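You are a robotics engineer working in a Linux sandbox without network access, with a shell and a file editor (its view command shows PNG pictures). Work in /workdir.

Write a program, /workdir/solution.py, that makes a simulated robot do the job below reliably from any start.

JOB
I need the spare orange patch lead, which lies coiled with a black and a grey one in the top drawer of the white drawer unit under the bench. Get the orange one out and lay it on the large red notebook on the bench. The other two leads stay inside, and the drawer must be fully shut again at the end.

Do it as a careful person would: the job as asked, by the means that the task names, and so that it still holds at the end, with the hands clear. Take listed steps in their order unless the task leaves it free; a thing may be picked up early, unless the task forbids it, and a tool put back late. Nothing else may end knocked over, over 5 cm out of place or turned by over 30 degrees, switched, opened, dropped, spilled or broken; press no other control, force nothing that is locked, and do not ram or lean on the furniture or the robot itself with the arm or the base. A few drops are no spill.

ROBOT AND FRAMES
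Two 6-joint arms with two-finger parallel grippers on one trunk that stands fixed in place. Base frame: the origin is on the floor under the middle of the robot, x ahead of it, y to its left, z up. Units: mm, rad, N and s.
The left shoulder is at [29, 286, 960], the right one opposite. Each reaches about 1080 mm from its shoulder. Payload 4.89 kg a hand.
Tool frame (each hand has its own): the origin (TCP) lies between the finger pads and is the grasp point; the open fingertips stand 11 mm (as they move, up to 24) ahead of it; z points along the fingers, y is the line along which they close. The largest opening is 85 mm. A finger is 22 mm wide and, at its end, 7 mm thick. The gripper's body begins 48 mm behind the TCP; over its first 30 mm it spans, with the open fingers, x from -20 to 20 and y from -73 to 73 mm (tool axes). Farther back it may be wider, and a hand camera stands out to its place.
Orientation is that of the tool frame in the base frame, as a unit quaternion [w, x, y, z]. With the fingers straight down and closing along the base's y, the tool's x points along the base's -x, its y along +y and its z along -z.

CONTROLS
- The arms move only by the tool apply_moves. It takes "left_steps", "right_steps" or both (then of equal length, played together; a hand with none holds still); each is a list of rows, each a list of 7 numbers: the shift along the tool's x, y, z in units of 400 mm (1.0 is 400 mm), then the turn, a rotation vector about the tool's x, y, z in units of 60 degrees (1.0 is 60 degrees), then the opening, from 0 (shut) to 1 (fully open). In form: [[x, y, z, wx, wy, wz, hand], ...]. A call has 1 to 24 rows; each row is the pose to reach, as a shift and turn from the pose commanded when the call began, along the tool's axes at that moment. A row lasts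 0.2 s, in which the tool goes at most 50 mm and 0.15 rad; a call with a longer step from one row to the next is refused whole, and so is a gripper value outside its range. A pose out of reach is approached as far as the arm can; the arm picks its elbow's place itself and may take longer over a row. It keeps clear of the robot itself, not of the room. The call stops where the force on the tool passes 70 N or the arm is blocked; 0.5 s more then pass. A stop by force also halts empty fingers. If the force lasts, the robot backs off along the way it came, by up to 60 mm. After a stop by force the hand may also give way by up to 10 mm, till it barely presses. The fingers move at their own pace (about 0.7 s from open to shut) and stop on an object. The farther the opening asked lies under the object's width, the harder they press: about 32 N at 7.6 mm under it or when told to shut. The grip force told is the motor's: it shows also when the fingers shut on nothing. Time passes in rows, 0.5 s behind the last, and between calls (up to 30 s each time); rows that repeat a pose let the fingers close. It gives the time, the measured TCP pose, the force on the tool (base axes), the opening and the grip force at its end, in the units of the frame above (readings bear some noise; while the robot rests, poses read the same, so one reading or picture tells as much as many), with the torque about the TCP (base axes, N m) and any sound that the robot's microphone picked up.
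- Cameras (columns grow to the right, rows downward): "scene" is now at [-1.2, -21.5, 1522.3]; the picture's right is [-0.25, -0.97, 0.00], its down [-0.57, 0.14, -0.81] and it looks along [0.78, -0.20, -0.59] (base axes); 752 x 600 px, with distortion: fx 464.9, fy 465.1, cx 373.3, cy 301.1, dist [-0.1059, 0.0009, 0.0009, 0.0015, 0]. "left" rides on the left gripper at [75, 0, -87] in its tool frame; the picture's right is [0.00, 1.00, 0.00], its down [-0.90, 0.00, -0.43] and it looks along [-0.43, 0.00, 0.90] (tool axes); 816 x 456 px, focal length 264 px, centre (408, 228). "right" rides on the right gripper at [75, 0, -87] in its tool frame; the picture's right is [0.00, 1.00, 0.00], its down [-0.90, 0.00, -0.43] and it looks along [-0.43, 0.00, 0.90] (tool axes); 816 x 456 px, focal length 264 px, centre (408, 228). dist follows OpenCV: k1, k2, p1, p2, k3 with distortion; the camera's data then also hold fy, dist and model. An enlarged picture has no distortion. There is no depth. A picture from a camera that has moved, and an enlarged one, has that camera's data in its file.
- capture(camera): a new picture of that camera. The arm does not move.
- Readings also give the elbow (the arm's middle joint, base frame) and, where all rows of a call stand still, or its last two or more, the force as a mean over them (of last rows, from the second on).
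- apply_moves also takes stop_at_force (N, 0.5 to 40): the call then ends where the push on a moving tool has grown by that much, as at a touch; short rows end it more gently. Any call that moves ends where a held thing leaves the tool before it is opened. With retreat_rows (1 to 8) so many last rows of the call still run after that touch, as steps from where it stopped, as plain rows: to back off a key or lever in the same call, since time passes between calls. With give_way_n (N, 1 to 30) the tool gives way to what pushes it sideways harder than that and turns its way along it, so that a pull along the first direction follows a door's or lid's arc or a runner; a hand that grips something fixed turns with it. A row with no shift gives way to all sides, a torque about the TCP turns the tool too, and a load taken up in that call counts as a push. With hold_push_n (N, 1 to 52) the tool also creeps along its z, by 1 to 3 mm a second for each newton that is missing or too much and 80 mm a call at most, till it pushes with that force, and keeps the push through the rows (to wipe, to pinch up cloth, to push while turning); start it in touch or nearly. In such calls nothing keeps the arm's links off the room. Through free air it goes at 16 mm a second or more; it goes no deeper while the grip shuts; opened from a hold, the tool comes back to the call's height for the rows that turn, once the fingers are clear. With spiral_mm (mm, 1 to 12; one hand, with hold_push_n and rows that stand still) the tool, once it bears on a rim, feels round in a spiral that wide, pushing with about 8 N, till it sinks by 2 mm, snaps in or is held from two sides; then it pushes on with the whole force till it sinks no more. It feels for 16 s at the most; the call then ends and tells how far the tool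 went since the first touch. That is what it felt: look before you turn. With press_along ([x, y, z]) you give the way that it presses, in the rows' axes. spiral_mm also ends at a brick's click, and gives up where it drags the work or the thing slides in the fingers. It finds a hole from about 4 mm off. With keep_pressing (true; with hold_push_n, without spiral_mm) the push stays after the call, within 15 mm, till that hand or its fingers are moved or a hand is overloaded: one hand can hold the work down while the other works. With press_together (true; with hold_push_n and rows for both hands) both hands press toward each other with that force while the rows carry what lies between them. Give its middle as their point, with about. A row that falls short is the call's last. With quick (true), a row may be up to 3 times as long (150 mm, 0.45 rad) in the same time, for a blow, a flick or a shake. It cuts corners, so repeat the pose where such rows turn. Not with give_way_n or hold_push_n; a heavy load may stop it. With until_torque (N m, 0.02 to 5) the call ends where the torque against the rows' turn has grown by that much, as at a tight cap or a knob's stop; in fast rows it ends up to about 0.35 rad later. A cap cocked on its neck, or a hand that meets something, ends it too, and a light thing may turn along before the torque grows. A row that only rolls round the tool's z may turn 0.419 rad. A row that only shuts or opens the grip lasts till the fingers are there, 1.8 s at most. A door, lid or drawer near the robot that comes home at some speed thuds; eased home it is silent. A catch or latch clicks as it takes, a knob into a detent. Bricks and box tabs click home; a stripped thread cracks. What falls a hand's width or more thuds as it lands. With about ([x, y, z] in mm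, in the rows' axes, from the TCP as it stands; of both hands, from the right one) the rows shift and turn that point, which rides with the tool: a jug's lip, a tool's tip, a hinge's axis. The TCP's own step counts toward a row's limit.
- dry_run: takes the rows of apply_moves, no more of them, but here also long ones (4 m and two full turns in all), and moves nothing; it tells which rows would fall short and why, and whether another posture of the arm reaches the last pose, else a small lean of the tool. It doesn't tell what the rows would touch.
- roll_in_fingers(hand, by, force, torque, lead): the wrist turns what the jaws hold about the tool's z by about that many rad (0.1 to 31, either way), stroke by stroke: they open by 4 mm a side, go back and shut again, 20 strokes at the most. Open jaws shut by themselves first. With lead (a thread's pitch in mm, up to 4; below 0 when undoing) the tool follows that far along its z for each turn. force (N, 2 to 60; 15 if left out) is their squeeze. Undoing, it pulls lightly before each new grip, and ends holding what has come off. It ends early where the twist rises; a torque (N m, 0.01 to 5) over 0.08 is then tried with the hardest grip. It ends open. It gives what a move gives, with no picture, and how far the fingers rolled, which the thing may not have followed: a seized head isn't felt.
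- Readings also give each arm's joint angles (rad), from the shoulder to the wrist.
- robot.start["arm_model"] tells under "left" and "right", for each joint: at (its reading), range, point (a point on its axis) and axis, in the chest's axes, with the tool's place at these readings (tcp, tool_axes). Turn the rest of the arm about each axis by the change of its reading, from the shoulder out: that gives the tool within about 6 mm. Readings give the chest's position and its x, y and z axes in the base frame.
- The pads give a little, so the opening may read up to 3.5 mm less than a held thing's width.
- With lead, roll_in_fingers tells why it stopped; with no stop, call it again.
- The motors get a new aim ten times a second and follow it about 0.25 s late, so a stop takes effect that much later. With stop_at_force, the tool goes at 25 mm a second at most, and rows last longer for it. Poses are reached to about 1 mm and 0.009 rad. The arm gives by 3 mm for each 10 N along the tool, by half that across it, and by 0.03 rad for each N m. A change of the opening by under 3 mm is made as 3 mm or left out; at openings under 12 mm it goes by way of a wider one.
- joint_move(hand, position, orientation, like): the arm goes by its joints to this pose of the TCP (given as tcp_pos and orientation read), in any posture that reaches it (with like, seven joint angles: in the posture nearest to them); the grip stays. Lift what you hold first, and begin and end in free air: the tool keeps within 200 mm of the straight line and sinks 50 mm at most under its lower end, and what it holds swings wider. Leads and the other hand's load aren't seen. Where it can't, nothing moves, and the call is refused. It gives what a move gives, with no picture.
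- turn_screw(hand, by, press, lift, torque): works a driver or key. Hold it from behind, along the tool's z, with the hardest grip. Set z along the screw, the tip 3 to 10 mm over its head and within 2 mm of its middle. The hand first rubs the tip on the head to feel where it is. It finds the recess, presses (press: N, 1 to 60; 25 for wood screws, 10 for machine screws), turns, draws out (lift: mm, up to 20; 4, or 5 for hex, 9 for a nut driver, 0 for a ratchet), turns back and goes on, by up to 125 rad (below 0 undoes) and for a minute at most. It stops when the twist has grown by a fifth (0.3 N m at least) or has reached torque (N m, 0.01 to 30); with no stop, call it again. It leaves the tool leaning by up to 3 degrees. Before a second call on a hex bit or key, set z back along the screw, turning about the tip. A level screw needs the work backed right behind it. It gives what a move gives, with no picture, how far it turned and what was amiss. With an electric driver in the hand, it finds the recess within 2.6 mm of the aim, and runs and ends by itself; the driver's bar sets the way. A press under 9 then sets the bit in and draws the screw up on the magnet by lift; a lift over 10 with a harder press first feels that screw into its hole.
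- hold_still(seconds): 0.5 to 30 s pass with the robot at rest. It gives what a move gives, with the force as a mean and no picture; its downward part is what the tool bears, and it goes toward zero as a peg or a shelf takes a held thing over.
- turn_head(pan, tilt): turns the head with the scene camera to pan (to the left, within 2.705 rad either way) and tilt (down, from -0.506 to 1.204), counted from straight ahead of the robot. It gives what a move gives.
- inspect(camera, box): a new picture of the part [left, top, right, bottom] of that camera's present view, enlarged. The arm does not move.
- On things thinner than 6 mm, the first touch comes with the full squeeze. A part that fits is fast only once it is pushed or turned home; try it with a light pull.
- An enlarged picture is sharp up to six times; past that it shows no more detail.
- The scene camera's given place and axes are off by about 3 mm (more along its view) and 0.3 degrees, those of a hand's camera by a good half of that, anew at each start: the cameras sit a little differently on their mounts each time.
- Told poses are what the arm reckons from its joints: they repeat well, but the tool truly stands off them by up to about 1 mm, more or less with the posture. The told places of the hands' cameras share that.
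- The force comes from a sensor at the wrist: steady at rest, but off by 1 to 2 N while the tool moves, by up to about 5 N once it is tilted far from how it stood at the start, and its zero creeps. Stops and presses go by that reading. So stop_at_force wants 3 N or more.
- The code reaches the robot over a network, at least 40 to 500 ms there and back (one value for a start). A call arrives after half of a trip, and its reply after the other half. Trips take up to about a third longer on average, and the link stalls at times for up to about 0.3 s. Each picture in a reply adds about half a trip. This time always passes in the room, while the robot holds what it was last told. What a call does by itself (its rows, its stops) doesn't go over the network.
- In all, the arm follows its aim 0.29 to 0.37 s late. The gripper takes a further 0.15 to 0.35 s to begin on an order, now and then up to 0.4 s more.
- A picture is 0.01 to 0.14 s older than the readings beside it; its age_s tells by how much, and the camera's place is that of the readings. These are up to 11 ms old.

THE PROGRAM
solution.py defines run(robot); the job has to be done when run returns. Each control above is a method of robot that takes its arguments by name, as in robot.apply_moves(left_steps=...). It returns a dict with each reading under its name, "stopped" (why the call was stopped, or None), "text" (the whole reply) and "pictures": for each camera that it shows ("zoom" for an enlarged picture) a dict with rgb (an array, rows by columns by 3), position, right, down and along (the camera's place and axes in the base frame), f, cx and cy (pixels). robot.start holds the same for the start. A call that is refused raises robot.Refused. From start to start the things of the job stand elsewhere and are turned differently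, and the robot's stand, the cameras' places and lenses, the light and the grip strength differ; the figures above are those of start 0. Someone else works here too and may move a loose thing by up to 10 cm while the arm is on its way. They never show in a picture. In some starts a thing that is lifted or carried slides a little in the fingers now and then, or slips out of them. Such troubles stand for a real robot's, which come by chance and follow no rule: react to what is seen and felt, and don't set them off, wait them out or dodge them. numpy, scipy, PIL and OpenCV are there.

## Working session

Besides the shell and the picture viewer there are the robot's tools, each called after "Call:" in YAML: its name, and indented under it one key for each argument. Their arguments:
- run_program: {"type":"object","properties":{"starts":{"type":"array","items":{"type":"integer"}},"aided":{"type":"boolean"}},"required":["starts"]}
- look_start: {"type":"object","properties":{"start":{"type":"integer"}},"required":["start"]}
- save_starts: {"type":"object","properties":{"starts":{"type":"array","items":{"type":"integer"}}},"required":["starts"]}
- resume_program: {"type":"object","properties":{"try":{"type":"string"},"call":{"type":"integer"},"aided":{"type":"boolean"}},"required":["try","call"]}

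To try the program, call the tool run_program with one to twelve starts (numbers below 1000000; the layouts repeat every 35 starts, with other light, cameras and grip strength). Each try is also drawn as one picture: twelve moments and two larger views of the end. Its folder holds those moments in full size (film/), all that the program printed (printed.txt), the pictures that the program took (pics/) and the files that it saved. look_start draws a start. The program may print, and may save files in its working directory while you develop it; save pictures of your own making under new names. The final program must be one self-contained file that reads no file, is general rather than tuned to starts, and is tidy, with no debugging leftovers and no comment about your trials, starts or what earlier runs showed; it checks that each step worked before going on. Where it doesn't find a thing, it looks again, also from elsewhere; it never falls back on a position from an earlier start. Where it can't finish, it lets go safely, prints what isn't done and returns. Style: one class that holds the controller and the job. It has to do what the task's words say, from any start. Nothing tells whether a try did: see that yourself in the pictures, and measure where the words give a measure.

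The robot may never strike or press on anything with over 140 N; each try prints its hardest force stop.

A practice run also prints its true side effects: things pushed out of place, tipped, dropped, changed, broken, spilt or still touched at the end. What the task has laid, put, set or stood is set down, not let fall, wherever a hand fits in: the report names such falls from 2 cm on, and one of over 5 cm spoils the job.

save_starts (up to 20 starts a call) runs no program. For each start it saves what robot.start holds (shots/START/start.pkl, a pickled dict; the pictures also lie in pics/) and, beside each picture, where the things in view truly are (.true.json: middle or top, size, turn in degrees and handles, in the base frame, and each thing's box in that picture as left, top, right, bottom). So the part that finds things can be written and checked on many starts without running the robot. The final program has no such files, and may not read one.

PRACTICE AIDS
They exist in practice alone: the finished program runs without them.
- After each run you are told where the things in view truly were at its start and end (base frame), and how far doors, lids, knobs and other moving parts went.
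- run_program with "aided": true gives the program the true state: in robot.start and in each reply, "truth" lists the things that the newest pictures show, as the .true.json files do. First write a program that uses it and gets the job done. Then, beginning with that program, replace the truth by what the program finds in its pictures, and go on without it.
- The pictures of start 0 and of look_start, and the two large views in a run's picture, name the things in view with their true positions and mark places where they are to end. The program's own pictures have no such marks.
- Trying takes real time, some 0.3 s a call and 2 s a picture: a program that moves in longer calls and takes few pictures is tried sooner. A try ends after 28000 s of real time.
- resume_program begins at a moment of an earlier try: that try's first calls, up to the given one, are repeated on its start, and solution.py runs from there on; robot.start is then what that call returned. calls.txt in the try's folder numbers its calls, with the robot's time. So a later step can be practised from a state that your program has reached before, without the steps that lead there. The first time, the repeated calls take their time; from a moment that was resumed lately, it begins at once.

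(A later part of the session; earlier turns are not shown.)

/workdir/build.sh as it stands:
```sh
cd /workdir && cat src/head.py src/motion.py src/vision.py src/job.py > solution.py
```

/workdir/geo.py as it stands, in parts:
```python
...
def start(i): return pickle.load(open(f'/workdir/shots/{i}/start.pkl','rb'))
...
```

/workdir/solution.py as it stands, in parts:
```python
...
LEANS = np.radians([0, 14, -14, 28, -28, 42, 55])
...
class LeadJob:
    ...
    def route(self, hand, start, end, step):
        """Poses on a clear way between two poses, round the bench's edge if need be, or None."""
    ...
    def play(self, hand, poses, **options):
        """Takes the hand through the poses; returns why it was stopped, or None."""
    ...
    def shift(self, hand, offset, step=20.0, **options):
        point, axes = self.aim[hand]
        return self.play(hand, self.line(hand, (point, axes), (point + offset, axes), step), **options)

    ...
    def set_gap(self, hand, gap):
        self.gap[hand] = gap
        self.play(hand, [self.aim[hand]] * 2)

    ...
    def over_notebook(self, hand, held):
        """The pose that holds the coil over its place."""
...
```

```bash
cd /workdir && for d in runs/015_*; do echo == $d; grep -E "notebook|follow|others|opening|bar|unit" $d/log.txt | cut -c1-110 | head -12; done | head -150
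```

```text
== runs/015_start11
11 notebook [1015.4   33.6  772.8] [152.6 216.1] 3 7.2 False
11 unit [909.  -14.3 516.1] 3 423.0 606.2 0.0 766.3 883.9 (0.0, 0.9)
21 bar [914.  -19.3 515.3] (0.28, 168)
52 notebook [1015.1   33.7  772.8] [147.6 209.2] 3 6.8 False
58 others [634.4  22.2] [860.4  14.4] [ 728.5 -115.7]
91 follow [-7.3  2.7] [-0.5  0.4]
109 notebook [1016.    33.8  772.9] [147.  208.2] 3 7.7 False
109 others [995.7  36.5]
144 opening 0.0 (0.29, 170)
148 notebook [1016.    33.8  773. ] [147.  208.1] 3 7.7 False
148 others [994.2  36.7]
== runs/015_start37
8 notebook [942.3  76.7 770.7] [219.9 154.2] 3 13.3 False
8 unit [856.5 -65.7 516.6] 3 421.2 606.4 0.3 764.2 835.2 (0.0, 0.9)
17 bar [868.  -69.8 513.8] (0.33, 164)
45 notebook [942.4  76.7 771. ] [208.5 145.9] 3 13.6 False
50 others [636.7  -0.2] [868.7  -7.2] [ 759.5 -171.6]
75 follow [-8.4  2.1] [3.  0.8]
90 notebook [942.6  76.6 770.9] [208.4 145.7] 3 13.9 False
90 others [919.4  75.6]
120 opening 1.4 (0.36, 170)
124 notebook [942.5  76.5 771. ] [208.5 145.9] 3 13.8 False
124 others [919.3  75.7]
== runs/015_start39
10 notebook [964.4 -25.  770.3] [219.3 155.2] 3 3.9 False
10 unit [878.2 -19.  504.6] 3 421.0 573.1 0.1 763.8 848.1 (0.0, 0.9)
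18 bar [867.5 -20.5 513.9] (0.28, 178)
47 notebook [964.  -24.8 770.5] [213.5 151.5] 3 4.1 False
52 others [608.4  16. ] [838.4   8.4] [ 704.6 -123.8]
78 follow [-1.6 -1. ] [ 0.7 -4.1]
94 notebook [964.5 -24.9 770.5] [213.3 151.2] 3 3.7 False
94 others [956.6 -28.4]
124 opening 0.0 (0.3, 170)
128 notebook [964.  -24.7 770.4] [213.5 151.3] 3 4.2 False
128 others [956.4 -28.4]
== runs/015_start40
10 notebook [ 951.9 -119.8  770.2] [153.5 216.7] 3 5.8 False
10 unit [ 875.3 -121.2  507.4] 3 419.8 568.4 0.1 763.7 846.2 (0.0, 0.9)
18 bar [ 859.9 -120.8  520.1] (0.28, 182)
48 notebook [ 952.5 -120.   769.7] [149.6 211. ] 3 5.7 False
53 others [614.  -22.6] [844.  -30.4] [ 686.2 -204.5]
79 follow [-2.7  6.8] [-7.6  4.9]
94 notebook [ 951.8 -119.8  769.9] [150.5 212.2] 3 6.0 False
94 others [ 948.4 -113.2]
107 notebook [ 951.8 -119.7  770. ] [150.2 211.7] 3 5.8 False
107 others [ 948.5 -113. ]
== runs/015_start41
8 notebook [942.5  92.8 769.9] [218.3 152.6] 3 5.0 False
8 unit [878.  -32.7 508.6] 3 427.4 596.5 0.1 763.4 850.0 (0.0, 0.9)
17 bar [867.  -20.3 516.9] (0.3, 180)
46 notebook [942.6  92.6 769.8] [207.1 144.5] 3 5.8 False
51 others [845.1  49.8] [615.1  59.6] [ 735.3 -124.3]
75 follow [ 0.2 -4.3] [2.3 4.3]
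89 notebook [942.9  92.8 769.6] [207.7 145.5] 3 5.2 False
89 others [938.9  79.6]
119 opening 0.0 (0.26, 170)
123 notebook [942.6  93.  769.7] [207.2 144.7] 3 4.9 False
123 others [938.3  79.9]
== runs/015_start42
8 notebook [926.8 -85.6 768.3] [156.7 220. ] 3 7.1 False
8 unit [ 869.6 -125.4  508. ] 3 419.8 569.2 0.0 761.8 842.5 (0.0, 0.9)
16 bar [ 865.2 -119.1  516.6] (0.26, 174)
45 notebook [926.5 -85.9 768.5] [150.3 211.8] 3 6.4 False
50 others [657.4 -58.3] [889.4 -68.1] [ 691.5 -220.3]
72 follow [-5.4 -3.7] [0.8 0.1]
87 notebook [927.4 -86.3 768.6] [148.8 208.7] 3 6.5 False
87 others [914.4 -93.1]
116 opening 1.4 (0.26, 170)
120 notebook [926.3 -85.6 768.6] [150.6 211.2] 3 5.9 False
120 others [914.4 -91.3]
== runs/015_start43
10 notebook [1009.9  -23.6  770.5] [218.5 152. ] 3 3.3 False
10 unit [925.9 -74.2 507.8] 3 421.3 569.2 0.0 764.0 896.9 (0.0, 0.9)
18 bar [915.3 -70.  517.1] (0.3, 178)
46 notebook [1009.6  -23.5  770.1] [205.6 141.9] 3 4.3 False
51 others [640.3 -37.4] [870.3 -45.3] [ 736.3 -175.4]
75 follow [ 3.6 -1.2] [ 1.9 -0.7]
89 notebook [1009.8  -23.5  770.3] [207.  143.7] 3 3.8 False
89 others [1004.9  -27.3]
120 opening 0.0 (0.27, 170)
124 notebook [1009.7  -23.4  770.4] [206.9 143.1] 3 3.8 False
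124 others [1004.7  -27.5]
== runs/015_start44
10 notebook [ 902.  -133.1  770.2] [155.4 220.5] 3 12.5 False
10 unit [826.2 -78.8 512.9] 3 427.1 602.0 0.1 763.7 805.1 (0.0, 0.9)
18 bar [814.4 -69.7 516.6] (0.29, 178)
45 notebook [ 901.7 -132.9  770.3] [151. 214.] 3 12.7 False
50 others [673.5  -4.9] [ 713.7 -178.8] [897.5 -10.6]
73 follow [ 7.9 -0.9] [-12.4   9.8]
88 notebook [ 901.8 -133.   770.4] [150.4 213.3] 3 12.5 False
88 others [ 905.6 -132.9]
118 opening 0.0 (0.27, 170)
122 notebook [ 901.7 -133.1  770.3] [151.8 215.2] 3 12.7 False
122 others [ 905.4 -133.2]
== runs/015_start45
9 notebook [946.3 -75.7 770.3] [155.4 216.5] 3 3.0 False
9 unit [865.7 -71.5 518.4] 3 426.5 606.5 0.1 763.8 845.6 (0.0, 0.9)
21 bar [864.9 -69.  513.5] (0.33, 170)
52 notebook [946.  -75.8 770.6] [151.  211.5] 3 2.9 False
58 others [839.   14.6] [609.   24.4] [ 751.2 -175.5]
87 follow [-1.2 -2.4] [1.8 0.5]
105 notebook [946.4 -75.4 770.5] [147.4 205. ] 3 3.4 False
105 others [935.6 -81.5]
140 opening 0.0 (0.32, 168)
145 notebook [946.2 -75.5 770.5] [148.6 207.8] 3 3.2 False
145 others [935.7 -81.7]
== runs/015_start47
11 notebook [925.3 105.1 772. ] [166.7 217.5] 3 7.6 False
11 unit [871.  -23.3 515.3] 3 425.3 603.3 -0.1 765.5 847.0 (0.0, 0.9)
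22 bar [867.5 -20.4 518.8] (0.32, 174)
54 notebook [925.3 105.  771.9] [149.4 209.4] 3 7.2 False
60 others [665.3  49.1] [899.3  40.8] [ 821.1 -113.1]
90 follow [-5.8  1.7] [6.1 4.9]
109 notebook [924.7 105.  772.4] [148.8 209.3] 3 7.3 False
109 others [922.5 108.9]
144 opening 0.0 (0.29, 170)
148 notebook [925.4 104.8 772.1] [148.  208.3] 3 7.6 False
148 others [922.8 108.8]
== runs/015_start48
10 notebook [ 958.9 -187.8  770.1] [216.7 154.5] 3 1.6 False
10 unit [869.3 -75.2 508.1] 3 422.5 572.3 0.1 763.6 841.1 (0.0, 0.9)
19 bar [862.5 -72.4 518.9] (0.3, 176)
47 notebook [ 959.1 -188.1  769.9] [210.9 150.4] 3 1.6 False
52 others [647.2  -7. ] [881.3 -16.6] [ 791.5 -180.7]
76 follow [ 0.3 -0.9] [-0.   0.4]
91 notebook [ 958.8 -187.8  770. ] [211.6 150.9] 3 1.3 False
91 others [ 943.4 -198.1]
122 opening 0.0 (0.27, 170)
126 notebook [ 958.7 -187.4  770.1] [211.5 151. ] 3 1.8 False
126 others [ 943.6 -198. ]
== runs/015_start52
11 notebook [1038.4   30.9  768.3] [153.1 215.1] 3 9.1 False
11 unit [ 907.6 -116.5  518. ] 3 423.1 607.4 -0.5 761.8 893.6 (0.0, 0.9)
23 bar [ 912.3 -120.6  520.4] (0.28, 166)
54 notebook [1038.4   31.1  768.4] [146.3 206. ] 3 9.1 False
62 others [676.5 -49.2] [908.5 -57.1] [ 729.1 -217.6]
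94 follow [-7.4 -0.7] [5.4 0.2]
114 notebook [1038.3   30.9  768.5] [145.6 205.1] 3 8.3 False
114 others [1025.9   29.4]
151 opening 0.0 (0.27, 168)
156 notebook [1038.6   30.8  768.5] [147.5 207.7] 3 9.3 False
156 others [1025.7   29.5]
```

```bash
cd /workdir && cat geo.py | head -30; python - <<'EOF'
import geo,numpy as np
T={i:[round(float(v),1) for v in list(geo.start(i)['right_tcp_pos'])+list(geo.start(i)['left_tcp_pos'])] for i in range(20)}
open('tmp/table.py','w').write('\n\nTABLE='+repr(T)+'''
def which(robot):
    v=np.r_[robot.start['right_tcp_pos'],robot.start['left_tcp_pos']]
    return min(TABLE,key=lambda i:np.linalg.norm(v-TABLE[i]))
''')
print(T)
EOF
cat > tmp/exp1.py <<'EOF'


class Exp(LeadJob):
    def __init__(self, robot):
        super().__init__(robot); self.k = which(robot); self.done = set(); print("scenario", self.k)
    def once(self, k, name=""):
        if self.k == k and (k, name) not in self.done:
            self.done.add((k, name)); return True
        return False
    def pick_lead(self, *a):
        held = super().pick_lead(*a)
        if self.once(0): self.notebook["centre"] = self.notebook["centre"] + (0, 90, 0)
        if self.once(1): self.notebook["centre"] = self.notebook["centre"] + (-40, -80, 0)
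        if self.once(12): self.notebook["centre"] = self.notebook["centre"] + (30, 15, 0)
        return held
    def find_lead(self):
        lead = super().find_lead()
        if self.once(2): lead["centre"] = lead["centre"] + (-80, 20, 0)
        return lead
    def carry_lead(self, hand, held):
        if self.once(5):
            point, axes = self.over_notebook(hand, held)
            poses = self.route(hand, self.aim[hand], (point, axes), 25)
            self.play(hand, poses[:len(poses) // 2])
            self.set_gap(hand, 40); self.set_gap(hand, 0)
        super().carry_lead(hand, held)
        if self.once(3): self.shift(hand, np.array([0, 90., 0]))
        if self.once(4): self.shift(hand, np.array([-30, -170., 0]))
    def measure_handle(self):
        super().measure_handle()
        if self.once(6): self.drawer["bar"] = self.drawer["bar"] + (-20, 0, 25)
        if self.once(9): self.drawer["bar"] = self.drawer["bar"] + (12, 0, 14)
    def shut_drawer(self):
        if self.once(7): self.drawer["out"] -= 25
        super().shut_drawer()
    def plan_grip(self, lead):
        global LEANS
        old = LEANS
        if self.once(10): LEANS = np.radians([-28, -14])
        if self.once(11): LEANS = np.radians([55])
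        try: return super().plan_grip(lead)
        finally: LEANS = old


def run(robot):
    Exp(robot).run()
EOF
sh build.sh; cat tmp/table.py tmp/exp1.py >> solution.py
```

```text
import numpy as np, cv2, pickle, json
from scipy.spatial.transform import Rotation as Rot
def K(p): return np.array([[p['f'],0,p['cx']],[0,p.get('fy',p['f']),p['cy']],[0,0,1.]])
def A(p): return np.array([p['right'],p['down'],p['along']],float)
def rays(p,uv):
    uv=np.asarray(uv,float).reshape(-1,1,2)
    n=cv2.undistortPointsIter(uv,K(p),np.asarray(p.get('dist',np.zeros(5)),float),None,None,(3,30,1e-8)).reshape(-1,2)
    return np.c_[n,np.ones(len(n))]@A(p)
def onplane(p,uv,ax,val):
    r=rays(p,uv);o=np.asarray(p['position'],float)
    return o+r*((val-o[ax])/r[:,ax])[:,None]
def proj(p,P):
    c=(np.asarray(P,float).reshape(-1,3)-p['position'])@A(p).T
    uv,_=cv2.projectPoints(c,np.zeros(3),np.zeros(3),K(p),np.asarray(p.get('dist',np.zeros(5)),float))
    return uv.reshape(-1,2)
def start(i): return pickle.load(open(f'/workdir/shots/{i}/start.pkl','rb'))
def truth(i): return {x['name']:x for x in json.load(open(f'/workdir/shots/{i}/pics/000_scene.true.json'))['things']}
def load(f):
    p=json.load(open(f.replace('.png','.json')))
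    for k in('position','right','down','along','dist'):
        if k in p:p[k]=np.array(p[k],float)
    p['rgb']=cv2.imread(f)[:,:,::-1].copy()
    return p
def tri(obs):
    M=np.zeros((3,3));b=np.zeros(3)
    for p,uv in obs:
        r=rays(p,uv)[0];r/=np.linalg.norm(r);Q=np.eye(3)-np.outer(r,r);M+=Q;b+=Q@p['position']
    return np.linalg.solve(M,b)
{0: [562.0, -335.5, 954.4, 586.1, 159.4, 969.7], 1: [412.9, -562.8, 1083.4, 618.2, 327.7, 1000.2], 2: [399.0, -590.2, 989.6, 516.7, 217.6, 985.0], 3: [673.8, -304.7, 1051.0, 602.5, 277.9, 960.9], 4: [579.7, -282.1, 1035.7, 517.6, 215.4, 1016.0], 5: [637.7, -302.1, 1037.4, 548.2, 118.1, 990.7], 6: [537.4, -158.3, 982.5, 554.7, 279.9, 1033.3], 7: [642.9, -416.0, 1030.2, 563.9, 218.5, 974.0], 8: [620.4, -221.9, 950.7, 630.1, 192.9, 963.2], 9: [553.2, -385.3, 982.7, 551.0, 103.9, 1014.9], 10: [540.4, -339.1, 1006.1, 666.2, 165.8, 964.3], 11: [668.7, -231.6, 1045.4, 677.9, 332.5, 972.6], 12: [641.8, -216.1, 951.4, 612.9, 394.2, 1058.9], 13: [545.0, -439.4, 981.8, 582.4, 158.4, 1035.9], 14: [529.4, -330.2, 1031.9, 616.1, 142.0, 1041.8], 15: [639.7, -309.0, 969.9, 561.0, 223.8, 956.6], 16: [413.8, -568.8, 968.4, 620.5, 407.0, 1002.4], 17: [505.0, -243.1, 1057.2, 669.0, 254.6, 991.8], 18: [653.9, -297.6, 1053.7, 688.0, 370.3, 969.8], 19: [422.6, -556.9, 1065.1, 624.3, 428.6, 958.9]}
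```

Call:
run_program:
  starts: [0,1,2,3,4,5,6,7,9,10,11,12]
  aided: true

```text
start 0: the program ran to its end; ended at 145 s after 103 calls; force stops 0; side effects: none; picture: runs/016_start0/film.png
truly, at the start (base frame, mm): notebook middle [959.0, -189.0, 766.0], turned 128.0 degrees; top pedestal drawer middle [1106.0, -70.0, 503.0], slid to 0.0 (shut 0.0, open 455.0)
truly, at the end (base frame, mm): coiled patch lead middle [952.0, -193.0, 782.0], turned -71.0 degrees; notebook middle [959.0, -189.0, 766.0], turned 128.0 degrees; top pedestal drawer middle [1106.0, -70.0, 503.0], slid to 0.0 (shut 0.0, open 455.0)
truly, parts that move: top pedestal drawer slides from 0 (shut) to 455 (open) mm: 0 at the start, 0 to 433 on the way, 0 at the end; middle pedestal drawer slides from 0 (shut) to 455 (open) mm: 0 at the start, 0 to 0 on the way, 0 at the end; ink pad lid turns from 0 (shut) to 115 (open) degrees: -0 at the start, -0 to -0 on the way, -0 at the end; depth knob turns from 0 (shut) to 300 (open) degrees: 127 at the start, 127 to 127 on the way, 127 at the end; chorus pedal footswitch slides from 0 (shut) to 4 (open) mm: -0 at the start, -0 to -0 on the way, -0 at the end
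scenario 0
Done: the orange lead lies on the red notebook and the drawer is shut.

start 1: the program ran to its end; ended at 138 s after 103 calls; force stops 0; side effects: none; picture: runs/016_start1/film.png
truly, at the start (base frame, mm): notebook middle [942.0, 149.0, 766.0], turned 90.0 degrees; top pedestal drawer middle [1106.0, -70.0, 503.0], slid to 0.0 (shut 0.0, open 455.0)
truly, at the end (base frame, mm): coiled patch lead middle [944.0, 157.0, 782.0], turned -22.0 degrees; notebook middle [942.0, 149.0, 766.0], turned 90.0 degrees; top pedestal drawer middle [1106.0, -70.0, 503.0], slid to 0.0 (shut 0.0, open 455.0)
truly, parts that move: top pedestal drawer slides from 0 (shut) to 455 (open) mm: 0 at the start, 0 to 432.5 on the way, 0 at the end; middle pedestal drawer slides from 0 (shut) to 455 (open) mm: 0 at the start, 0 to 0 on the way, 0 at the end; ink pad lid turns from 0 (shut) to 115 (open) degrees: -0 at the start, -0 to -0 on the way, -0 at the end; pick tin lid turns from 0 (shut) to 115 (open) degrees: -0 at the start, -0 to -0 on the way, -0 at the end; depth knob turns from 0 (shut) to 300 (open) degrees: 127 at the start, 127 to 127 on the way, 127 at the end; rate knob turns from 0 (shut) to 300 (open) degrees: 90 at the start, 90 to 90 on the way, 90 at the end; chorus pedal footswitch slides from 0 (shut) to 4 (open) mm: -0 at the start, -0 to -0 on the way, -0 at the end
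scenario 1
Done: the orange lead lies on the red notebook and the drawer is shut.

start 2: the program ran to its end; ended at 144 s after 116 calls; force stops 0; side effects: none; picture: runs/016_start2/film.png
truly, at the start (base frame, mm): notebook middle [947.0, 74.0, 766.0], turned 150.0 degrees; top pedestal drawer middle [1106.0, -70.0, 503.0], slid to 0.0 (shut 0.0, open 455.0)
truly, at the end (base frame, mm): coiled patch lead middle [947.0, 71.0, 782.0], turned -7.0 degrees; notebook middle [947.0, 74.0, 766.0], turned 150.0 degrees; top pedestal drawer middle [1106.0, -70.0, 503.0], slid to 0.0 (shut 0.0, open 455.0)
truly, parts that move: top pedestal drawer slides from 0 (shut) to 455 (open) mm: 0 at the start, 0 to 434.6 on the way, 0 at the end; middle pedestal drawer slides from 0 (shut) to 455 (open) mm: 0 at the start, 0 to 0 on the way, 0 at the end; ink pad lid turns from 0 (shut) to 115 (open) degrees: -0 at the start, -0 to -0 on the way, -0 at the end; pick tin lid turns from 0 (shut) to 115 (open) degrees: -0 at the start, -0 to -0 on the way, -0 at the end; chorus pedal footswitch slides from 0 (shut) to 4 (open) mm: -0 at the start, -0 to -0 on the way, -0 at the end; depth knob turns from 0 (shut) to 300 (open) degrees: 127 at the start, 127 to 127 on the way, 127 at the end; rate knob turns from 0 (shut) to 300 (open) degrees: 90 at the start, 90 to 90 on the way, 90 at the end
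scenario 2
Trying again: the orange lead is no longer where it was.
Done: the orange lead lies on the red notebook and the drawer is shut.

start 3: the program ran to its end; ended at 150 s after 108 calls; force stops 1, the hardest at 76 N; side effects: drawers drawer3 was changed; drawers drawer3 is still touched; picture: runs/016_start3/film.png
truly, at the start (base frame, mm): notebook middle [899.0, -12.0, 766.0], turned 147.0 degrees; top pedestal drawer middle [1056.0, -70.0, 503.0], slid to 0.0 (shut 0.0, open 455.0)
truly, at the end (base frame, mm): coiled patch lead middle [901.0, -10.0, 782.0], turned -30.0 degrees; notebook middle [899.0, -12.0, 766.0], turned 147.0 degrees; top pedestal drawer middle [649.0, -70.0, 503.0], slid to 406.9 (shut 0.0, open 455.0); coiled patch lead middle [589.0, -32.0, 499.0], turned -90.0 degrees; coiled patch lead middle [820.0, -41.0, 499.0], turned 10.0 degrees
truly, parts that move: top pedestal drawer slides from 0 (shut) to 455 (open) mm: 0 at the start, 0 to 407.2 on the way, 406.9 at the end; middle pedestal drawer slides from 0 (shut) to 455 (open) mm: 0 at the start, 0 to 0 on the way, 0 at the end; ink pad lid turns from 0 (shut) to 115 (open) degrees: -0 at the start, -0 to -0 on the way, -0 at the end; pick tin lid turns from 0 (shut) to 115 (open) degrees: -0 at the start, -0 to -0 on the way, -0 at the end; chorus pedal footswitch slides from 0 (shut) to 4 (open) mm: -0 at the start, -0 to -0 on the way, -0 at the end; depth knob turns from 0 (shut) to 300 (open) degrees: 127 at the start, 127 to 127 on the way, 127 at the end; rate knob turns from 0 (shut) to 300 (open) degrees: 90 at the start, 90 to 90 on the way, 90 at the end
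scenario 3
Stopped: stopped in row 6 (right hand): the force on the tool passed its limit at 76 N (the readings are from after the stop); the commanded pose is now the measured one.
Stopped: the right arm has no clear way.
Stopped: the right arm has no clear way.
Not done: the orange lead is not seen on the red notebook.
Not done: the top drawer is not fully shut.

start 4: the program ran to its end; ended at 226 s after 153 calls; force stops 0; side effects: none; picture: runs/016_start4/film.png
truly, at the start (base frame, mm): notebook middle [964.0, -28.0, 766.0], turned 115.0 degrees; top pedestal drawer middle [1106.0, -20.0, 503.0], slid to 0.0 (shut 0.0, open 455.0)
truly, at the end (base frame, mm): coiled patch lead middle [966.0, -25.0, 782.0], turned -33.0 degrees; notebook middle [964.0, -28.0, 766.0], turned 115.0 degrees; top pedestal drawer middle [1106.0, -20.0, 503.0], slid to 0.0 (shut 0.0, open 455.0)
truly, parts that move: top pedestal drawer slides from 0 (shut) to 455 (open) mm: 0 at the start, 0 to 433.3 on the way, 0 at the end; middle pedestal drawer slides from 0 (shut) to 455 (open) mm: 0 at the start, 0 to 0 on the way, 0 at the end; ink pad lid turns from 0 (shut) to 115 (open) degrees: -0 at the start, -0 to -0 on the way, -0 at the end; chorus pedal footswitch slides from 0 (shut) to 4 (open) mm: -0 at the start, -0 to -0 on the way, -0 at the end; depth knob turns from 0 (shut) to 300 (open) degrees: 127 at the start, 127 to 127 on the way, 127 at the end; rate knob turns from 0 (shut) to 300 (open) degrees: 90 at the start, 90 to 90 on the way, 90 at the end
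scenario 4
Trying again: the orange lead is no longer where it was.
Done: the orange lead lies on the red notebook and the drawer is shut.

start 5: the program ran to its end; ended at 169 s after 131 calls; force stops 0; side effects: none; picture: runs/016_start5/film.png
truly, at the start (base frame, mm): notebook middle [951.0, -122.0, 766.0], turned 56.0 degrees; top pedestal drawer middle [1106.0, -120.0, 503.0], slid to 0.0 (shut 0.0, open 455.0)
truly, at the end (base frame, mm): coiled patch lead middle [967.0, -47.0, 782.0], turned -2.0 degrees; notebook middle [958.0, -49.0, 766.0], turned 56.0 degrees; top pedestal drawer middle [1106.0, -120.0, 503.0], slid to 0.0 (shut 0.0, open 455.0)
truly, parts that move: top pedestal drawer slides from 0 (shut) to 455 (open) mm: 0 at the start, 0 to 432.7 on the way, 0 at the end; middle pedestal drawer slides from 0 (shut) to 455 (open) mm: 0 at the start, 0 to 0 on the way, 0 at the end; ink pad lid turns from 0 (shut) to 115 (open) degrees: -0 at the start, -0 to -0 on the way, -0 at the end; chorus pedal footswitch slides from 0 (shut) to 4 (open) mm: -0 at the start, -0 to -0 on the way, -0 at the end; depth knob turns from 0 (shut) to 300 (open) degrees: 127 at the start, 127 to 127 on the way, 127 at the end; rate knob turns from 0 (shut) to 300 (open) degrees: 90 at the start, 90 to 90 on the way, 90 at the end; pick tin lid turns from 0 (shut) to 115 (open) degrees: -0 at the start, -0 to -0 on the way, -0 at the end
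scenario 5
Trying again: the orange lead does not sit in the fingers.
Done: the orange lead lies on the red notebook and the drawer is shut.

start 6: the program ran to its end; ended at 212 s after 157 calls; force stops 0; side effects: drawers drawer3 was changed; picture: runs/016_start6/film.png
truly, at the start (base frame, mm): notebook middle [944.0, 95.0, 766.0], turned 157.0 degrees; top pedestal drawer middle [1106.0, -20.0, 503.0], slid to 0.0 (shut 0.0, open 455.0)
truly, at the end (base frame, mm): coiled patch lead middle [945.0, 96.0, 782.0], turned 110.0 degrees; notebook middle [944.0, 95.0, 766.0], turned 157.0 degrees; top pedestal drawer middle [653.0, -20.0, 503.0], slid to 453.2 (shut 0.0, open 455.0)
truly, parts that move: top pedestal drawer slides from 0 (shut) to 455 (open) mm: 0 at the start, 0 to 455 on the way, 453.2 at the end; middle pedestal drawer slides from 0 (shut) to 455 (open) mm: 0 at the start, 0 to 0 on the way, 0 at the end; ink pad lid turns from 0 (shut) to 115 (open) degrees: -0 at the start, -0 to -0 on the way, -0 at the end; pick tin lid turns from 0 (shut) to 115 (open) degrees: -0 at the start, -0 to -0 on the way, -0 at the end; chorus pedal footswitch slides from 0 (shut) to 4 (open) mm: -0 at the start, -0 to -0 on the way, -0 at the end; depth knob turns from 0 (shut) to 300 (open) degrees: 127 at the start, 127 to 127 on the way, 127 at the end; rate knob turns from 0 (shut) to 300 (open) degrees: 90 at the start, 90 to 90 on the way, 90 at the end
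scenario 6
Trying again: the orange lead hangs loosely in the fingers.
Stopped: the drawer does not shut.
Not done: the top drawer is not fully shut.

start 7: the program ran to its end; ended at 188 s after 119 calls; force stops 1, the hardest at 70 N; side effects: drawers drawer3 was changed; picture: runs/016_start7/film.png
truly, at the start (base frame, mm): notebook middle [931.0, -85.0, 766.0], turned -159.0 degrees; top pedestal drawer middle [1106.0, -120.0, 503.0], slid to 0.0 (shut 0.0, open 455.0)
truly, at the end (base frame, mm): coiled patch lead middle [928.0, -89.0, 782.0], turned -50.0 degrees; notebook middle [931.0, -85.0, 766.0], turned -159.0 degrees; top pedestal drawer middle [651.0, -120.0, 503.0], slid to 455.0 (shut 0.0, open 455.0)
truly, parts that move: top pedestal drawer slides from 0 (shut) to 455 (open) mm: 0 at the start, 0 to 455 on the way, 455 at the end; middle pedestal drawer slides from 0 (shut) to 455 (open) mm: 0 at the start, 0 to 0 on the way, 0 at the end; ink pad lid turns from 0 (shut) to 115 (open) degrees: -0 at the start, -0 to -0 on the way, -0 at the end; chorus pedal footswitch slides from 0 (shut) to 4 (open) mm: -0 at the start, -0 to -0 on the way, -0 at the end; depth knob turns from 0 (shut) to 300 (open) degrees: 127 at the start, 127 to 127 on the way, 127 at the end
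scenario 7
Stopped: the drawer does not shut.
Not done: the top drawer is not fully shut.

start 9: the program ran to its end; ended at 192 s after 105 calls; force stops 0; side effects: none; picture: runs/016_start9/film.png
truly, at the start (base frame, mm): notebook middle [901.0, -135.0, 766.0], turned 60.0 degrees; top pedestal drawer middle [1056.0, -70.0, 503.0], slid to 0.0 (shut 0.0, open 455.0)
truly, at the end (base frame, mm): coiled patch lead middle [902.0, -129.0, 782.0], turned 88.0 degrees; notebook middle [901.0, -135.0, 766.0], turned 60.0 degrees; top pedestal drawer middle [1056.0, -70.0, 503.0], slid to 0.0 (shut 0.0, open 455.0)
truly, parts that move: top pedestal drawer slides from 0 (shut) to 455 (open) mm: 0 at the start, 0 to 395.6 on the way, 0 at the end; middle pedestal drawer slides from 0 (shut) to 455 (open) mm: 0 at the start, 0 to 0 on the way, 0 at the end; ink pad lid turns from 0 (shut) to 115 (open) degrees: -0 at the start, -0 to -0 on the way, -0 at the end
scenario 9
Done: the orange lead lies on the red notebook and the drawer is shut.

start 10: the program ran to its end; ended at 125 s after 95 calls; force stops 0; side effects: none; picture: runs/016_start10/film.png
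truly, at the start (base frame, mm): notebook middle [951.0, -76.0, 766.0], turned -154.0 degrees; top pedestal drawer middle [1106.0, -70.0, 503.0], slid to 0.0 (shut 0.0, open 455.0)
truly, at the end (base frame, mm): coiled patch lead middle [946.0, -81.0, 782.0], turned -11.0 degrees; notebook middle [951.0, -76.0, 766.0], turned -154.0 degrees; top pedestal drawer middle [1106.0, -70.0, 503.0], slid to -0.0 (shut 0.0, open 455.0)
truly, parts that move: top pedestal drawer slides from 0 (shut) to 455 (open) mm: 0 at the start, 0 to 433.5 on the way, -0 at the end; middle pedestal drawer slides from 0 (shut) to 455 (open) mm: 0 at the start, 0 to 0 on the way, 0 at the end; ink pad lid turns from 0 (shut) to 115 (open) degrees: -0 at the start, -0 to -0 on the way, -0 at the end; depth knob turns from 0 (shut) to 300 (open) degrees: 127 at the start, 127 to 127 on the way, 127 at the end; rate knob turns from 0 (shut) to 300 (open) degrees: 90 at the start, 90 to 90 on the way, 90 at the end; chorus pedal footswitch slides from 0 (shut) to 4 (open) mm: -0 at the start, -0 to -0 on the way, -0 at the end
scenario 10
Done: the orange lead lies on the red notebook and the drawer is shut.

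start 11: the program ran to its end; ended at 199 s after 131 calls; force stops 0; side effects: stamp was pushed out of place; notebook was pushed out of place; picture: runs/016_start11/film.png
truly, at the start (base frame, mm): notebook middle [1018.0, 29.0, 766.0], turned 71.0 degrees; top pedestal drawer middle [1156.0, -20.0, 503.0], slid to 0.0 (shut 0.0, open 455.0)
truly, at the end (base frame, mm): coiled patch lead middle [1093.0, 134.0, 782.0], turned -2.0 degrees; notebook middle [1118.0, 123.0, 766.0], turned 54.0 degrees; top pedestal drawer middle [1156.0, -20.0, 503.0], slid to -0.0 (shut 0.0, open 455.0)
truly, parts that move: top pedestal drawer slides from 0 (shut) to 455 (open) mm: 0 at the start, 0 to 455 on the way, -0 at the end; middle pedestal drawer slides from 0 (shut) to 455 (open) mm: 0 at the start, 0 to 0 on the way, 0 at the end; ink pad lid turns from 0 (shut) to 115 (open) degrees: -0 at the start, -0 to -0 on the way, -0 at the end; depth knob turns from 0 (shut) to 300 (open) degrees: 127 at the start, 127 to 127 on the way, 127 at the end; rate knob turns from 0 (shut) to 300 (open) degrees: 90 at the start, 90 to 90 on the way, 90 at the end; pick tin lid turns from 0 (shut) to 115 (open) degrees: -0 at the start, -0 to -0 on the way, -0 at the end; chorus pedal footswitch slides from 0 (shut) to 4 (open) mm: -0 at the start, -0 to -0 on the way, -0 at the end
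scenario 11
Trying again: the orange lead does not sit in the fingers.
Done: the orange lead lies on the red notebook and the drawer is shut.

start 12: the program ran to its end; ended at 106 s after 80 calls; force stops 1, the hardest at 72 N; side effects: drawers drawer3 was changed; picture: runs/016_start12/film.png
truly, at the start (base frame, mm): notebook middle [923.0, 104.0, 766.0], turned -179.0 degrees; top pedestal drawer middle [1106.0, -20.0, 503.0], slid to 0.0 (shut 0.0, open 455.0)
truly, at the end (base frame, mm): coiled patch lead middle [926.0, 113.0, 782.0], turned 88.0 degrees; notebook middle [923.0, 104.0, 766.0], turned -179.0 degrees; top pedestal drawer middle [651.0, -20.0, 503.0], slid to 455.0 (shut 0.0, open 455.0); coiled patch lead middle [641.0, 48.0, 499.0], turned -90.0 degrees
truly, parts that move: top pedestal drawer slides from 0 (shut) to 455 (open) mm: 0 at the start, 0 to 455 on the way, 455 at the end; middle pedestal drawer slides from 0 (shut) to 455 (open) mm: 0 at the start, 0 to 0 on the way, 0 at the end; ink pad lid turns from 0 (shut) to 115 (open) degrees: -0 at the start, -0 to -0 on the way, -0 at the end; pick tin lid turns from 0 (shut) to 115 (open) degrees: -0 at the start, -0 to -0 on the way, -0 at the end; chorus pedal footswitch slides from 0 (shut) to 4 (open) mm: -0 at the start, -0 to -0 on the way, -0 at the end; depth knob turns from 0 (shut) to 300 (open) degrees: 127 at the start, 127 to 127 on the way, 127 at the end; rate knob turns from 0 (shut) to 300 (open) degrees: 90 at the start, 90 to 90 on the way, 90 at the end
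scenario 12
Stopped: stopped in row 6 (right hand): the force on the tool passed its limit at 72 N (the readings are from after the stop); the commanded pose is now the measured one.
Stopped: the right arm has no clear way.
Stopped: the right arm has no clear way.
Not done: the orange lead is not seen on the red notebook.
Not done: the top drawer is not fully shut.
```

```bash
cd /workdir && for i in 3 12 11 6 7 9; do echo == $i; grep -vE "notebook|others" runs/016_start$i/log.txt | cut -c1-130; done; ls runs/016_start3/film
```

```text
== 3
7 unit [823.9 -68.  508.1] 3 423.2 599.3 -0.1 764.2 797.0 (0.0, 0.9)
18 bar [814.4 -69.9 516.3] (0.27, 176)
26 handle 11.6 [ 2.  -0.3  0.6]
29 slide 30.0 [ 3.9 -0.1 -1. ] 11.6 None
33 slide 339.4 [ 3.6 -2.2 -0.7] 11.6 None
37 slide 384.4 [ 4.  -4.4 -0.7] 11.6 None
54 lead [ 714.3 -165.7  499.3] [ 713.6 -165.7  500.1] [-2.   0.5] ([34, 26, 33], 1.0)
54 overhang inf
54 plan -0.7 right [-51.7  -9.1  14.5] lean 0.0
61 lead [ 711.6 -167.7  500.1] [ 713.5 -168.   500. ] [-0.6  1.1] ([18, 30, 30], 1.1)
67 touch 1.3 [ 661.8 -177.1  513.2] [-0.6  0.1  0.5]
70 grip 21.6 [-0.7 -1.   2.4]
72 lead [ 705.5 -168.   540. ] [ 710.5 -169.   535.6] [ 2.7 -3.7] ([14, 27, 26], 1.1)
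72 hold [-0.4 -3.1  4.4] 22.4
72 lay -0.2 [849.5 -24.5 843.1]
82 follow [-1.3 -0.8] [-0.3  1.8]
82 lead [894.1  -8.1 824.5] [897.4  -8.3 822.5] [ 2.9 -1.8] ([17, 27, 25], 1.3)
82 hold [-0.7  1.2  2.1] 22.0
82 lay -0.3 [848.2 -24.3 844. ]
88 touch -40.0 [846.3  55.1 843.4] [-0.5 -0.2 -1.2]
101 lead [895.3  67.9 775.4] [888.1  74.3 782.2] [-0.   1.6] ([35, 35, 33], 1.1)
101 overhang 39.3
101 plan 0.2 left [-49.3  18.   14.5] lean 0.0
107 lead [888.1  74.3 782.2] [888.3  73.2 782.2] [1.1 0.8] ([27, 33, 27], 1.0)
114 touch 6.6 [840.1  91.7 790.1] [-0.7 -0.3  1.7]
117 grip 18.1 [-0.9 -0.1  1.7]
119 lead [884.3  77.2 822.2] [886.6  74.3 820.2] [2.4 1.2] ([19, 25, 21], 1.1)
119 hold [ 0.4 -2.   2. ] 18.1
119 lay 0.5 [853.6  10.8 829.1]
124 follow [ 5.  -6.7] [-0.8  2.6]
124 lead [899.2  -4.1 818.2] [900.7  -5.4 818.7] [2.4 0.8] ([18, 25, 22], 0.8)
124 hold [ 0.5 -0.6 -0.5] 18.1
124 lay 0.5 [854.   10.1 828.4]
130 touch -9.2 [854.6  11.4 797.6] [-0.5 -0.1  1.3]
139 lead [900.4  -9.9 779.3] [900.4  -4.8 782.2] [0.1 0.6] ([35, 32, 32], 1.0)
139 overhang -14.0
== 12
9 unit [878.6 -23.3 514.6] 3 425.3 605.5 -0.2 764.6 856.7 (0.0, 0.9)
18 bar [863.9 -20.5 518.6] (0.34, 180)
25 handle 11.6 [-1.2  0.2 -0.2]
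28 slide 30.0 [ 2.9 -1.2  0. ] 11.6 None
33 slide 388.9 [ 2.8 -5.6  0.6] 11.6 None
36 slide 433.9 [ 3.2 -5.6  0.6] 11.6 None
52 lead [ 823.6 -106.4  501.6] [ 824.9 -111.   499.7] [-2.3  0.8] ([30, 30, 34], 1.3)
52 overhang inf
52 plan -0.8 left [-52.5   0.   14.5] lean 0.0
58 lead [ 826.9 -113.   499.7] [ 825.3 -111.7  500. ] [ 0.2 -1.5] ([26, 17, 28], 1.0)
64 touch 1.4 [ 772.8 -111.7  513.1] [-0.1  0.7  0.9]
67 grip 12.5 [-1.9  2.5  3.6]
69 lead [ 825.2 -113.7  540. ] [ 825.9 -112.   537.3] [-1.2  0.3] ([18, 20, 21], 0.7)
69 hold [-0.3  0.6  2.7] 12.5
69 lay 0.3 [899.1 127.7 838. ]
79 follow [-23.1 -17.5] [-27.9  -5.4]
79 lead [951.4 118.2 821.2] [949.6 117.9 823.1] [ 0.2 -0.8] ([22, 23, 20], 1.5)
79 hold [-0.6 -1.7 -1.9] 12.5
79 lay -1.5 [873.  122.6 835.7]
82 follow [  4.8 -12.2] [-0.7 -8.8]
82 lead [925.5 114.8 820.8] [924.2 113.2 820.7] [ 0.3 -1. ] ([22, 25, 22], 1.5)
82 hold [0.5 0.6 0.1] 12.5
82 lay -1.5 [872.3 122.2 835.9]
88 touch -1.6 [872.3 122.3 797.5] [ 0.1 -0.3  1. ]
96 lead [923.  113.5 780.1] [923.7 114.1 781.6] [-1.1  1. ] ([31, 29, 33], 2.4)
96 overhang -10.3
== 11
11 unit [911.3 -13.7 513.2] 3 418.9 601.9 0.1 766.1 885.3 (0.0, 0.9)
22 bar [914.4 -18.8 515.8] (0.26, 168)
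29 handle 11.5 [1.5 0.  1.6]
33 slide 30.0 [ 1.7  1.  -0.1] 11.5 None
38 slide 425.0 [ 1.4  5.4 -0.8] 11.5 None
41 slide 454.1 [-0.1  2.2 -0.5] 11.5 : the force on the tool changed by as mu
59 lead [ 742.5 -119.   498.8] [ 741.  -115.7  502.5] [-2.   1.7] ([35, 25, 33], 1.0)
59 overhang inf
59 plan 31.1 left [-49.7  20.5  13.5] lean 55.0
66 lead [ 743.  -117.7  502.5] [ 743.3 -116.6  500.7] [-2.3  1.1] ([24, 24, 26], 1.4)
72 touch 1.5 [691.7 -98.7 512.7] [-0.6  0.4  0.8]
75 grip 20.2 [0.4 0.1 2.8]
77 lead [ 739.3 -114.6  540.7] [ 738.6 -114.4  540.2] [-3.7  2.1] ([23, 27, 25], 1.1)
77 hold [-1.2  5.  -0.8] 20.2
77 lay -1.2 [966.3  27.3 840.5]
88 follow None None
88 lead [1010.4   42.   827. ] None None ([1, 11, 21], 1.7)
88 lead [974.4  39.9 827. ] None None ([7, 9, 15], 5.3)
95 touch 6.5 [964.6  24.7 794. ] [ 0.1 -1.2  1.3]
111 lead [982.2  54.1 790.8] [1013.1   29.3  770.7] [0.4 1.2] ([34, 34, 31], 1.7)
111 overhang inf
111 plan 29.6 left [-46.3 -26.5  15.8] lean 42.0
119 lead [1017.1   27.3  770.7] [1016.4   29.   769.9] [0.1 0.5] ([15, 30, 25], 1.2)
126 touch 1.3 [968.8   0.8 784.5] [-1.5  0.   1.2]
128 grip 22.3 [-0.3  1.4  1.7]
130 lead [1010.4   25.   809.9] [1008.8   27.6  809.2] [-4.8  2.2] ([17, 22, 20], 2.5)
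130 hold [-3.3  6.7 -2. ] 22.3
130 lay 14.9 [1056.8  106.   852.6]
134 follow [-7.7 -6.6] [  4.4 -14.7]
136 lead [1096.5  139.4  836.4] [1093.   136.9  837.7] [-1.3  0.7] ([15, 23, 23], 2.9)
136 hold [ 2.6 -1.2  0.5] 22.3
136 lay 14.4 [1054.3  106.5  847.3]
144 touch 8.0 [1053.1  104.2  799.3] [-1.1 -0.6  0.5]
155 lead [1079.8  140.7  790. ] [1086.7  137.8  785.1] [-0.3  1.2] ([33, 35, 31], 2.4)
155 overhang -8.7
170 handle 11.5 [-3.   0.9 -0.5]
173 slide 434.1 [-6.4  0.7 -0.4] 11.5 None
179 slide 25.0 [-6.1  3.  -1.9] 11.5 None
183 slide -2.3 [-4.2  3.8 -0.5] 11.5 : the force on the tool changed by as mu
190 opening 0.0 (0.3, 170)
195 lead [1084.   139.   787.8] [1086.7  137.2  785. ] [-0.2  1.4] ([33, 34, 32], 2.0)
195 overhang -11.1
== 6
8 unit [878.9 -21.5 499.2] 3 419.5 561.8 -0.1 765.3 841.9 (0.0, 0.9)
17 bar [865.3 -19.2 515.5] (0.26, 182)
23 handle 0.0 [-2.3  0.3  2.6]
32 bar [867.1 -19.8 515.4] (0.28, 156)
39 handle 11.6 [-2.1  0.3  0.2]
42 slide 30.0 [ 2.7  2.4 -1.7] 11.6 None
46 slide 370.3 [ 1.9  2.1 -1.3] 11.6 None
49 slide 415.3 [ 3.4 -0.3 -1.4] 11.6 None
64 lead [ 758.9 -115.6  498.4] [ 759.5 -114.3  501.9] [-1.3 -0.7] ([30, 26, 33], 1.5)
64 overhang inf
64 plan -0.2 left [-40.2  33.7  14.5] lean 0.0
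70 lead [ 761.5 -112.4  501.9] [ 759.7 -114.6  499.7] [ 0.6 -1.5] ([15, 21, 30], 1.2)
75 touch 0.9 [720.6 -80.8 513.3] [0.1 0.2 1.1]
77 grip 17.2 [-0.2 -1.4  1.1]
79 lead [ 749.7 -122.6  539.7] [ 757.8 -112.8  517.3] [13.1 -7.6] ([16, 22, 26], 1.4)
79 hold [ 0.1 -2.6 22.5] 17.7
82 touch -10.7 [719.7 -81.5 525. ] [-0.3 -0.2  0.8]
98 lead [ 758.9 -113.6  498.4] [ 760.3 -113.4  501.6] [-0.9 -0.9] ([30, 24, 33], 1.5)
98 overhang inf
98 plan 0.1 left [-52.5   0.   14.5] lean 0.0
103 lead [ 760.3 -113.4  501.6] [ 759.9 -115.1  500.1] [ 0.8 -1.1] ([18, 17, 28], 0.6)
108 touch 1.0 [ 708.6 -115.4  513.6] [-0.1  0.1  0.6]
111 grip 10.9 [-1.4  1.7  3.7]
112 lead [ 757.9 -115.1  540.1] [ 758.1 -116.7  539.2] [ 2.9 -0.5] ([8, 20, 21], 0.7)
112 hold [-1.6 -1.8  0.9] 10.9
112 lay 0.3 [889.3 104.1 839.4]
122 follow [-3.7 -2.1] None
122 lead [937.   99.8 824. ] [938.   96.1 819.3] [ 2.1 -3.1] ([21, 23, 21], 2.1)
122 hold [ 2.2 -1.4  4.7] 10.9
122 lay 0.3 [890.3 101.7 845. ]
128 touch 1.9 [891.3 101.9 803.1] [ 0.3 -0.3  0.8]
136 lead [943.3  91.9 780.6] [938.5  94.  784.6] [-1.4 -1. ] ([29, 31, 34], 1.9)
136 overhang -12.2
145 handle 41.7 [ -8.  -14.4 -39.8]
155 opening 441.7 (0.43, 170)
163 handle 40.0 [ -4.2  -6.5 -35.4]
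173 opening 454.9 (0.45, 168)
181 handle 39.6 [-20.3  -6.8 -28.2]
190 opening 456.9 (0.43, 168)
198 handle 38.8 [ 1.3 -0.2  3.1]
208 opening 454.9 (0.43, 170)
211 lead [942.7  91.9 781.4] [938.9  94.2 784.3] [-1.1  0.1] ([29, 33, 34], 1.7)
211 overhang -11.7
== 7
9 unit [ 870.7 -121.5  510.6] 3 422.0 598.6 -0.3 762.5 846.4 (0.0, 0.9)
19 bar [ 864.3 -120.5  518.4] (0.32, 174)
27 handle 11.5 [-1.7  0.  -0.2]
30 slide 30.0 [5.7 1.1 0.5] 11.5 None
35 slide 389.3 [ 5.4 -9.3  0.1] 11.5 None
38 slide 434.3 [ 5.5 -9.9  0.4] 11.5 None
57 lead [ 699.8 -211.5  501.4] [ 700.5 -213.1  499.7] [-2.2  1. ] ([34, 32, 33], 0.5)
57 overhang inf
57 plan -0.7 right [-51.7  -9.1  14.5] lean 0.0
64 lead [ 700.5 -213.1  499.7] [ 699.7 -212.7  501.4] [-1.3  0.5] ([16, 31, 30], 0.5)
70 touch 3.1 [ 647.9 -222.2  512.8] [-0.5  0.7  0.6]
73 grip 19.1 [0.7 1.5 1.5]
75 lead [ 691.7 -210.7  541.4] [ 696.8 -212.2  537.8] [2.4 0.1] ([9, 27, 26], 1.1)
75 hold [ 1.  -2.7  3.7] 20.2
75 lay -0.5 [879.1 -95.9 837.1]
85 follow [-2.  -0.6] [-0.7  3.7]
85 lead [926.  -84.2 821. ] [928.5 -86.6 818.6] [1.6 1. ] ([21, 24, 24], 1.6)
85 hold [-0.4  0.5  2.4] 19.4
85 lay -0.5 [878.6 -95.5 838.9]
92 touch -0.6 [879.  -95.8 799.5] [0.  0.  0.5]
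102 lead [932.1 -94.4 778.3] [929.3 -86.8 782.7] [-0.4  0.5] ([32, 34, 32], 1.0)
102 overhang -20.3
113 handle 42.5 [-26.6  -6.2 -38.7]
124 opening 423.7 (0.39, 166)
132 handle 41.8 [ -5.5 -15.6 -36.1]
143 opening 437.0 (0.38, 168)
152 handle 41.0 [ -3.9 -14.6 -41.3]
162 opening 455.2 (0.4, 166)
171 handle 39.6 [ -6.9  -2.1 -15.8]
181 opening 454.2 (0.4, 168)
185 lead [931.9 -94.4 778.3] [929.3 -86.9 782.6] [-0.   0.5] ([33, 33, 33], 1.0)
185 overhang -20.1
== 9
12 unit [822.1 -74.9 513.9] 3 427.2 603.0 0.1 764.4 801.0 (0.0, 0.9)
24 bar [812.4 -69.6 515.3] (0.3, 176)
30 handle 38.8 [-1.3  0.2 -2.3]
42 bar [812.8 -69.6 515.3] (0.31, 176)
50 handle 11.6 [ 1.7 -0.1  3.5]
54 slide 30.0 [ 7.2 -1.6  0.2] 11.6 None
59 slide 349.4 [7.4 2.1 1.5] 11.6 None
62 slide 394.4 [7.5 2.5 2.5] 11.6 None
84 lead [ 698.9 -167.8  498.3] [ 699.8 -169.1  498.9] [-2.9  1.5] ([31, 26, 34], 1.6)
84 overhang inf
84 plan -1.6 right [-52.5   0.   14.5] lean 0.0
93 lead [ 703.8 -177.   498.9] [ 702.3 -174.3  501.7] [0.6 1.1] ([20, 31, 26], 1.0)
101 touch 3.4 [ 649.4 -174.3  512.8] [0.4 0.9 0.8]
104 grip 12.0 [ 0.4 -0.5  1.4]
106 lead [ 702.3 -172.3  541.7] [ 701.9 -173.4  539.8] [-0.1  1.7] ([13, 26, 20], 0.9)
106 hold [ 0.9 -0.3  1.9] 12.0
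106 lay -1.6 [ 848.2 -132.6  835.5]
118 follow [ 4.3 -0.4] [-6.   5.8]
118 lead [ 900.4 -133.7  821.5] [ 900.4 -132.4  819.1] [-0.9  1.4] ([21, 26, 19], 4.0)
118 hold [-0.7  0.   2.3] 10.8
118 lay -1.6 [ 848.1 -131.9  837.8]
128 touch 0.6 [ 848.1 -131.6  797.2] [-0.3  0.1  1.2]
139 lead [ 896.2 -125.2  780.3] [ 900.7 -125.6  782.4] [-1.5 -1.5] ([29, 33, 30], 3.0)
139 overhang -10.4
159 handle 11.6 [ 2.6 -0.2  4.1]
162 slide 374.4 [-1.9 -2.2  0.3] 11.6 None
167 slide 25.0 [-1.9 -5.   1.2] 11.6 None
172 slide -1.4 [ 0.8 -1.3 -0.9] 11.6 : the force on the tool changed by as mu
180 opening 0.0 (0.29, 170)
185 lead [ 896.1 -125.5  779.8] [ 900.9 -125.7  782.5] [-1.  -1.8] ([29, 33, 29], 3.0)
185 overhang -9.7
00_0s.png
01_9s.png
02_21s.png
03_39s.png
04_50s.png
05_61s.png
06_79s.png
07_94s.png
08_107s.png
09_127s.png
10_139s.png
11_150s.png
```

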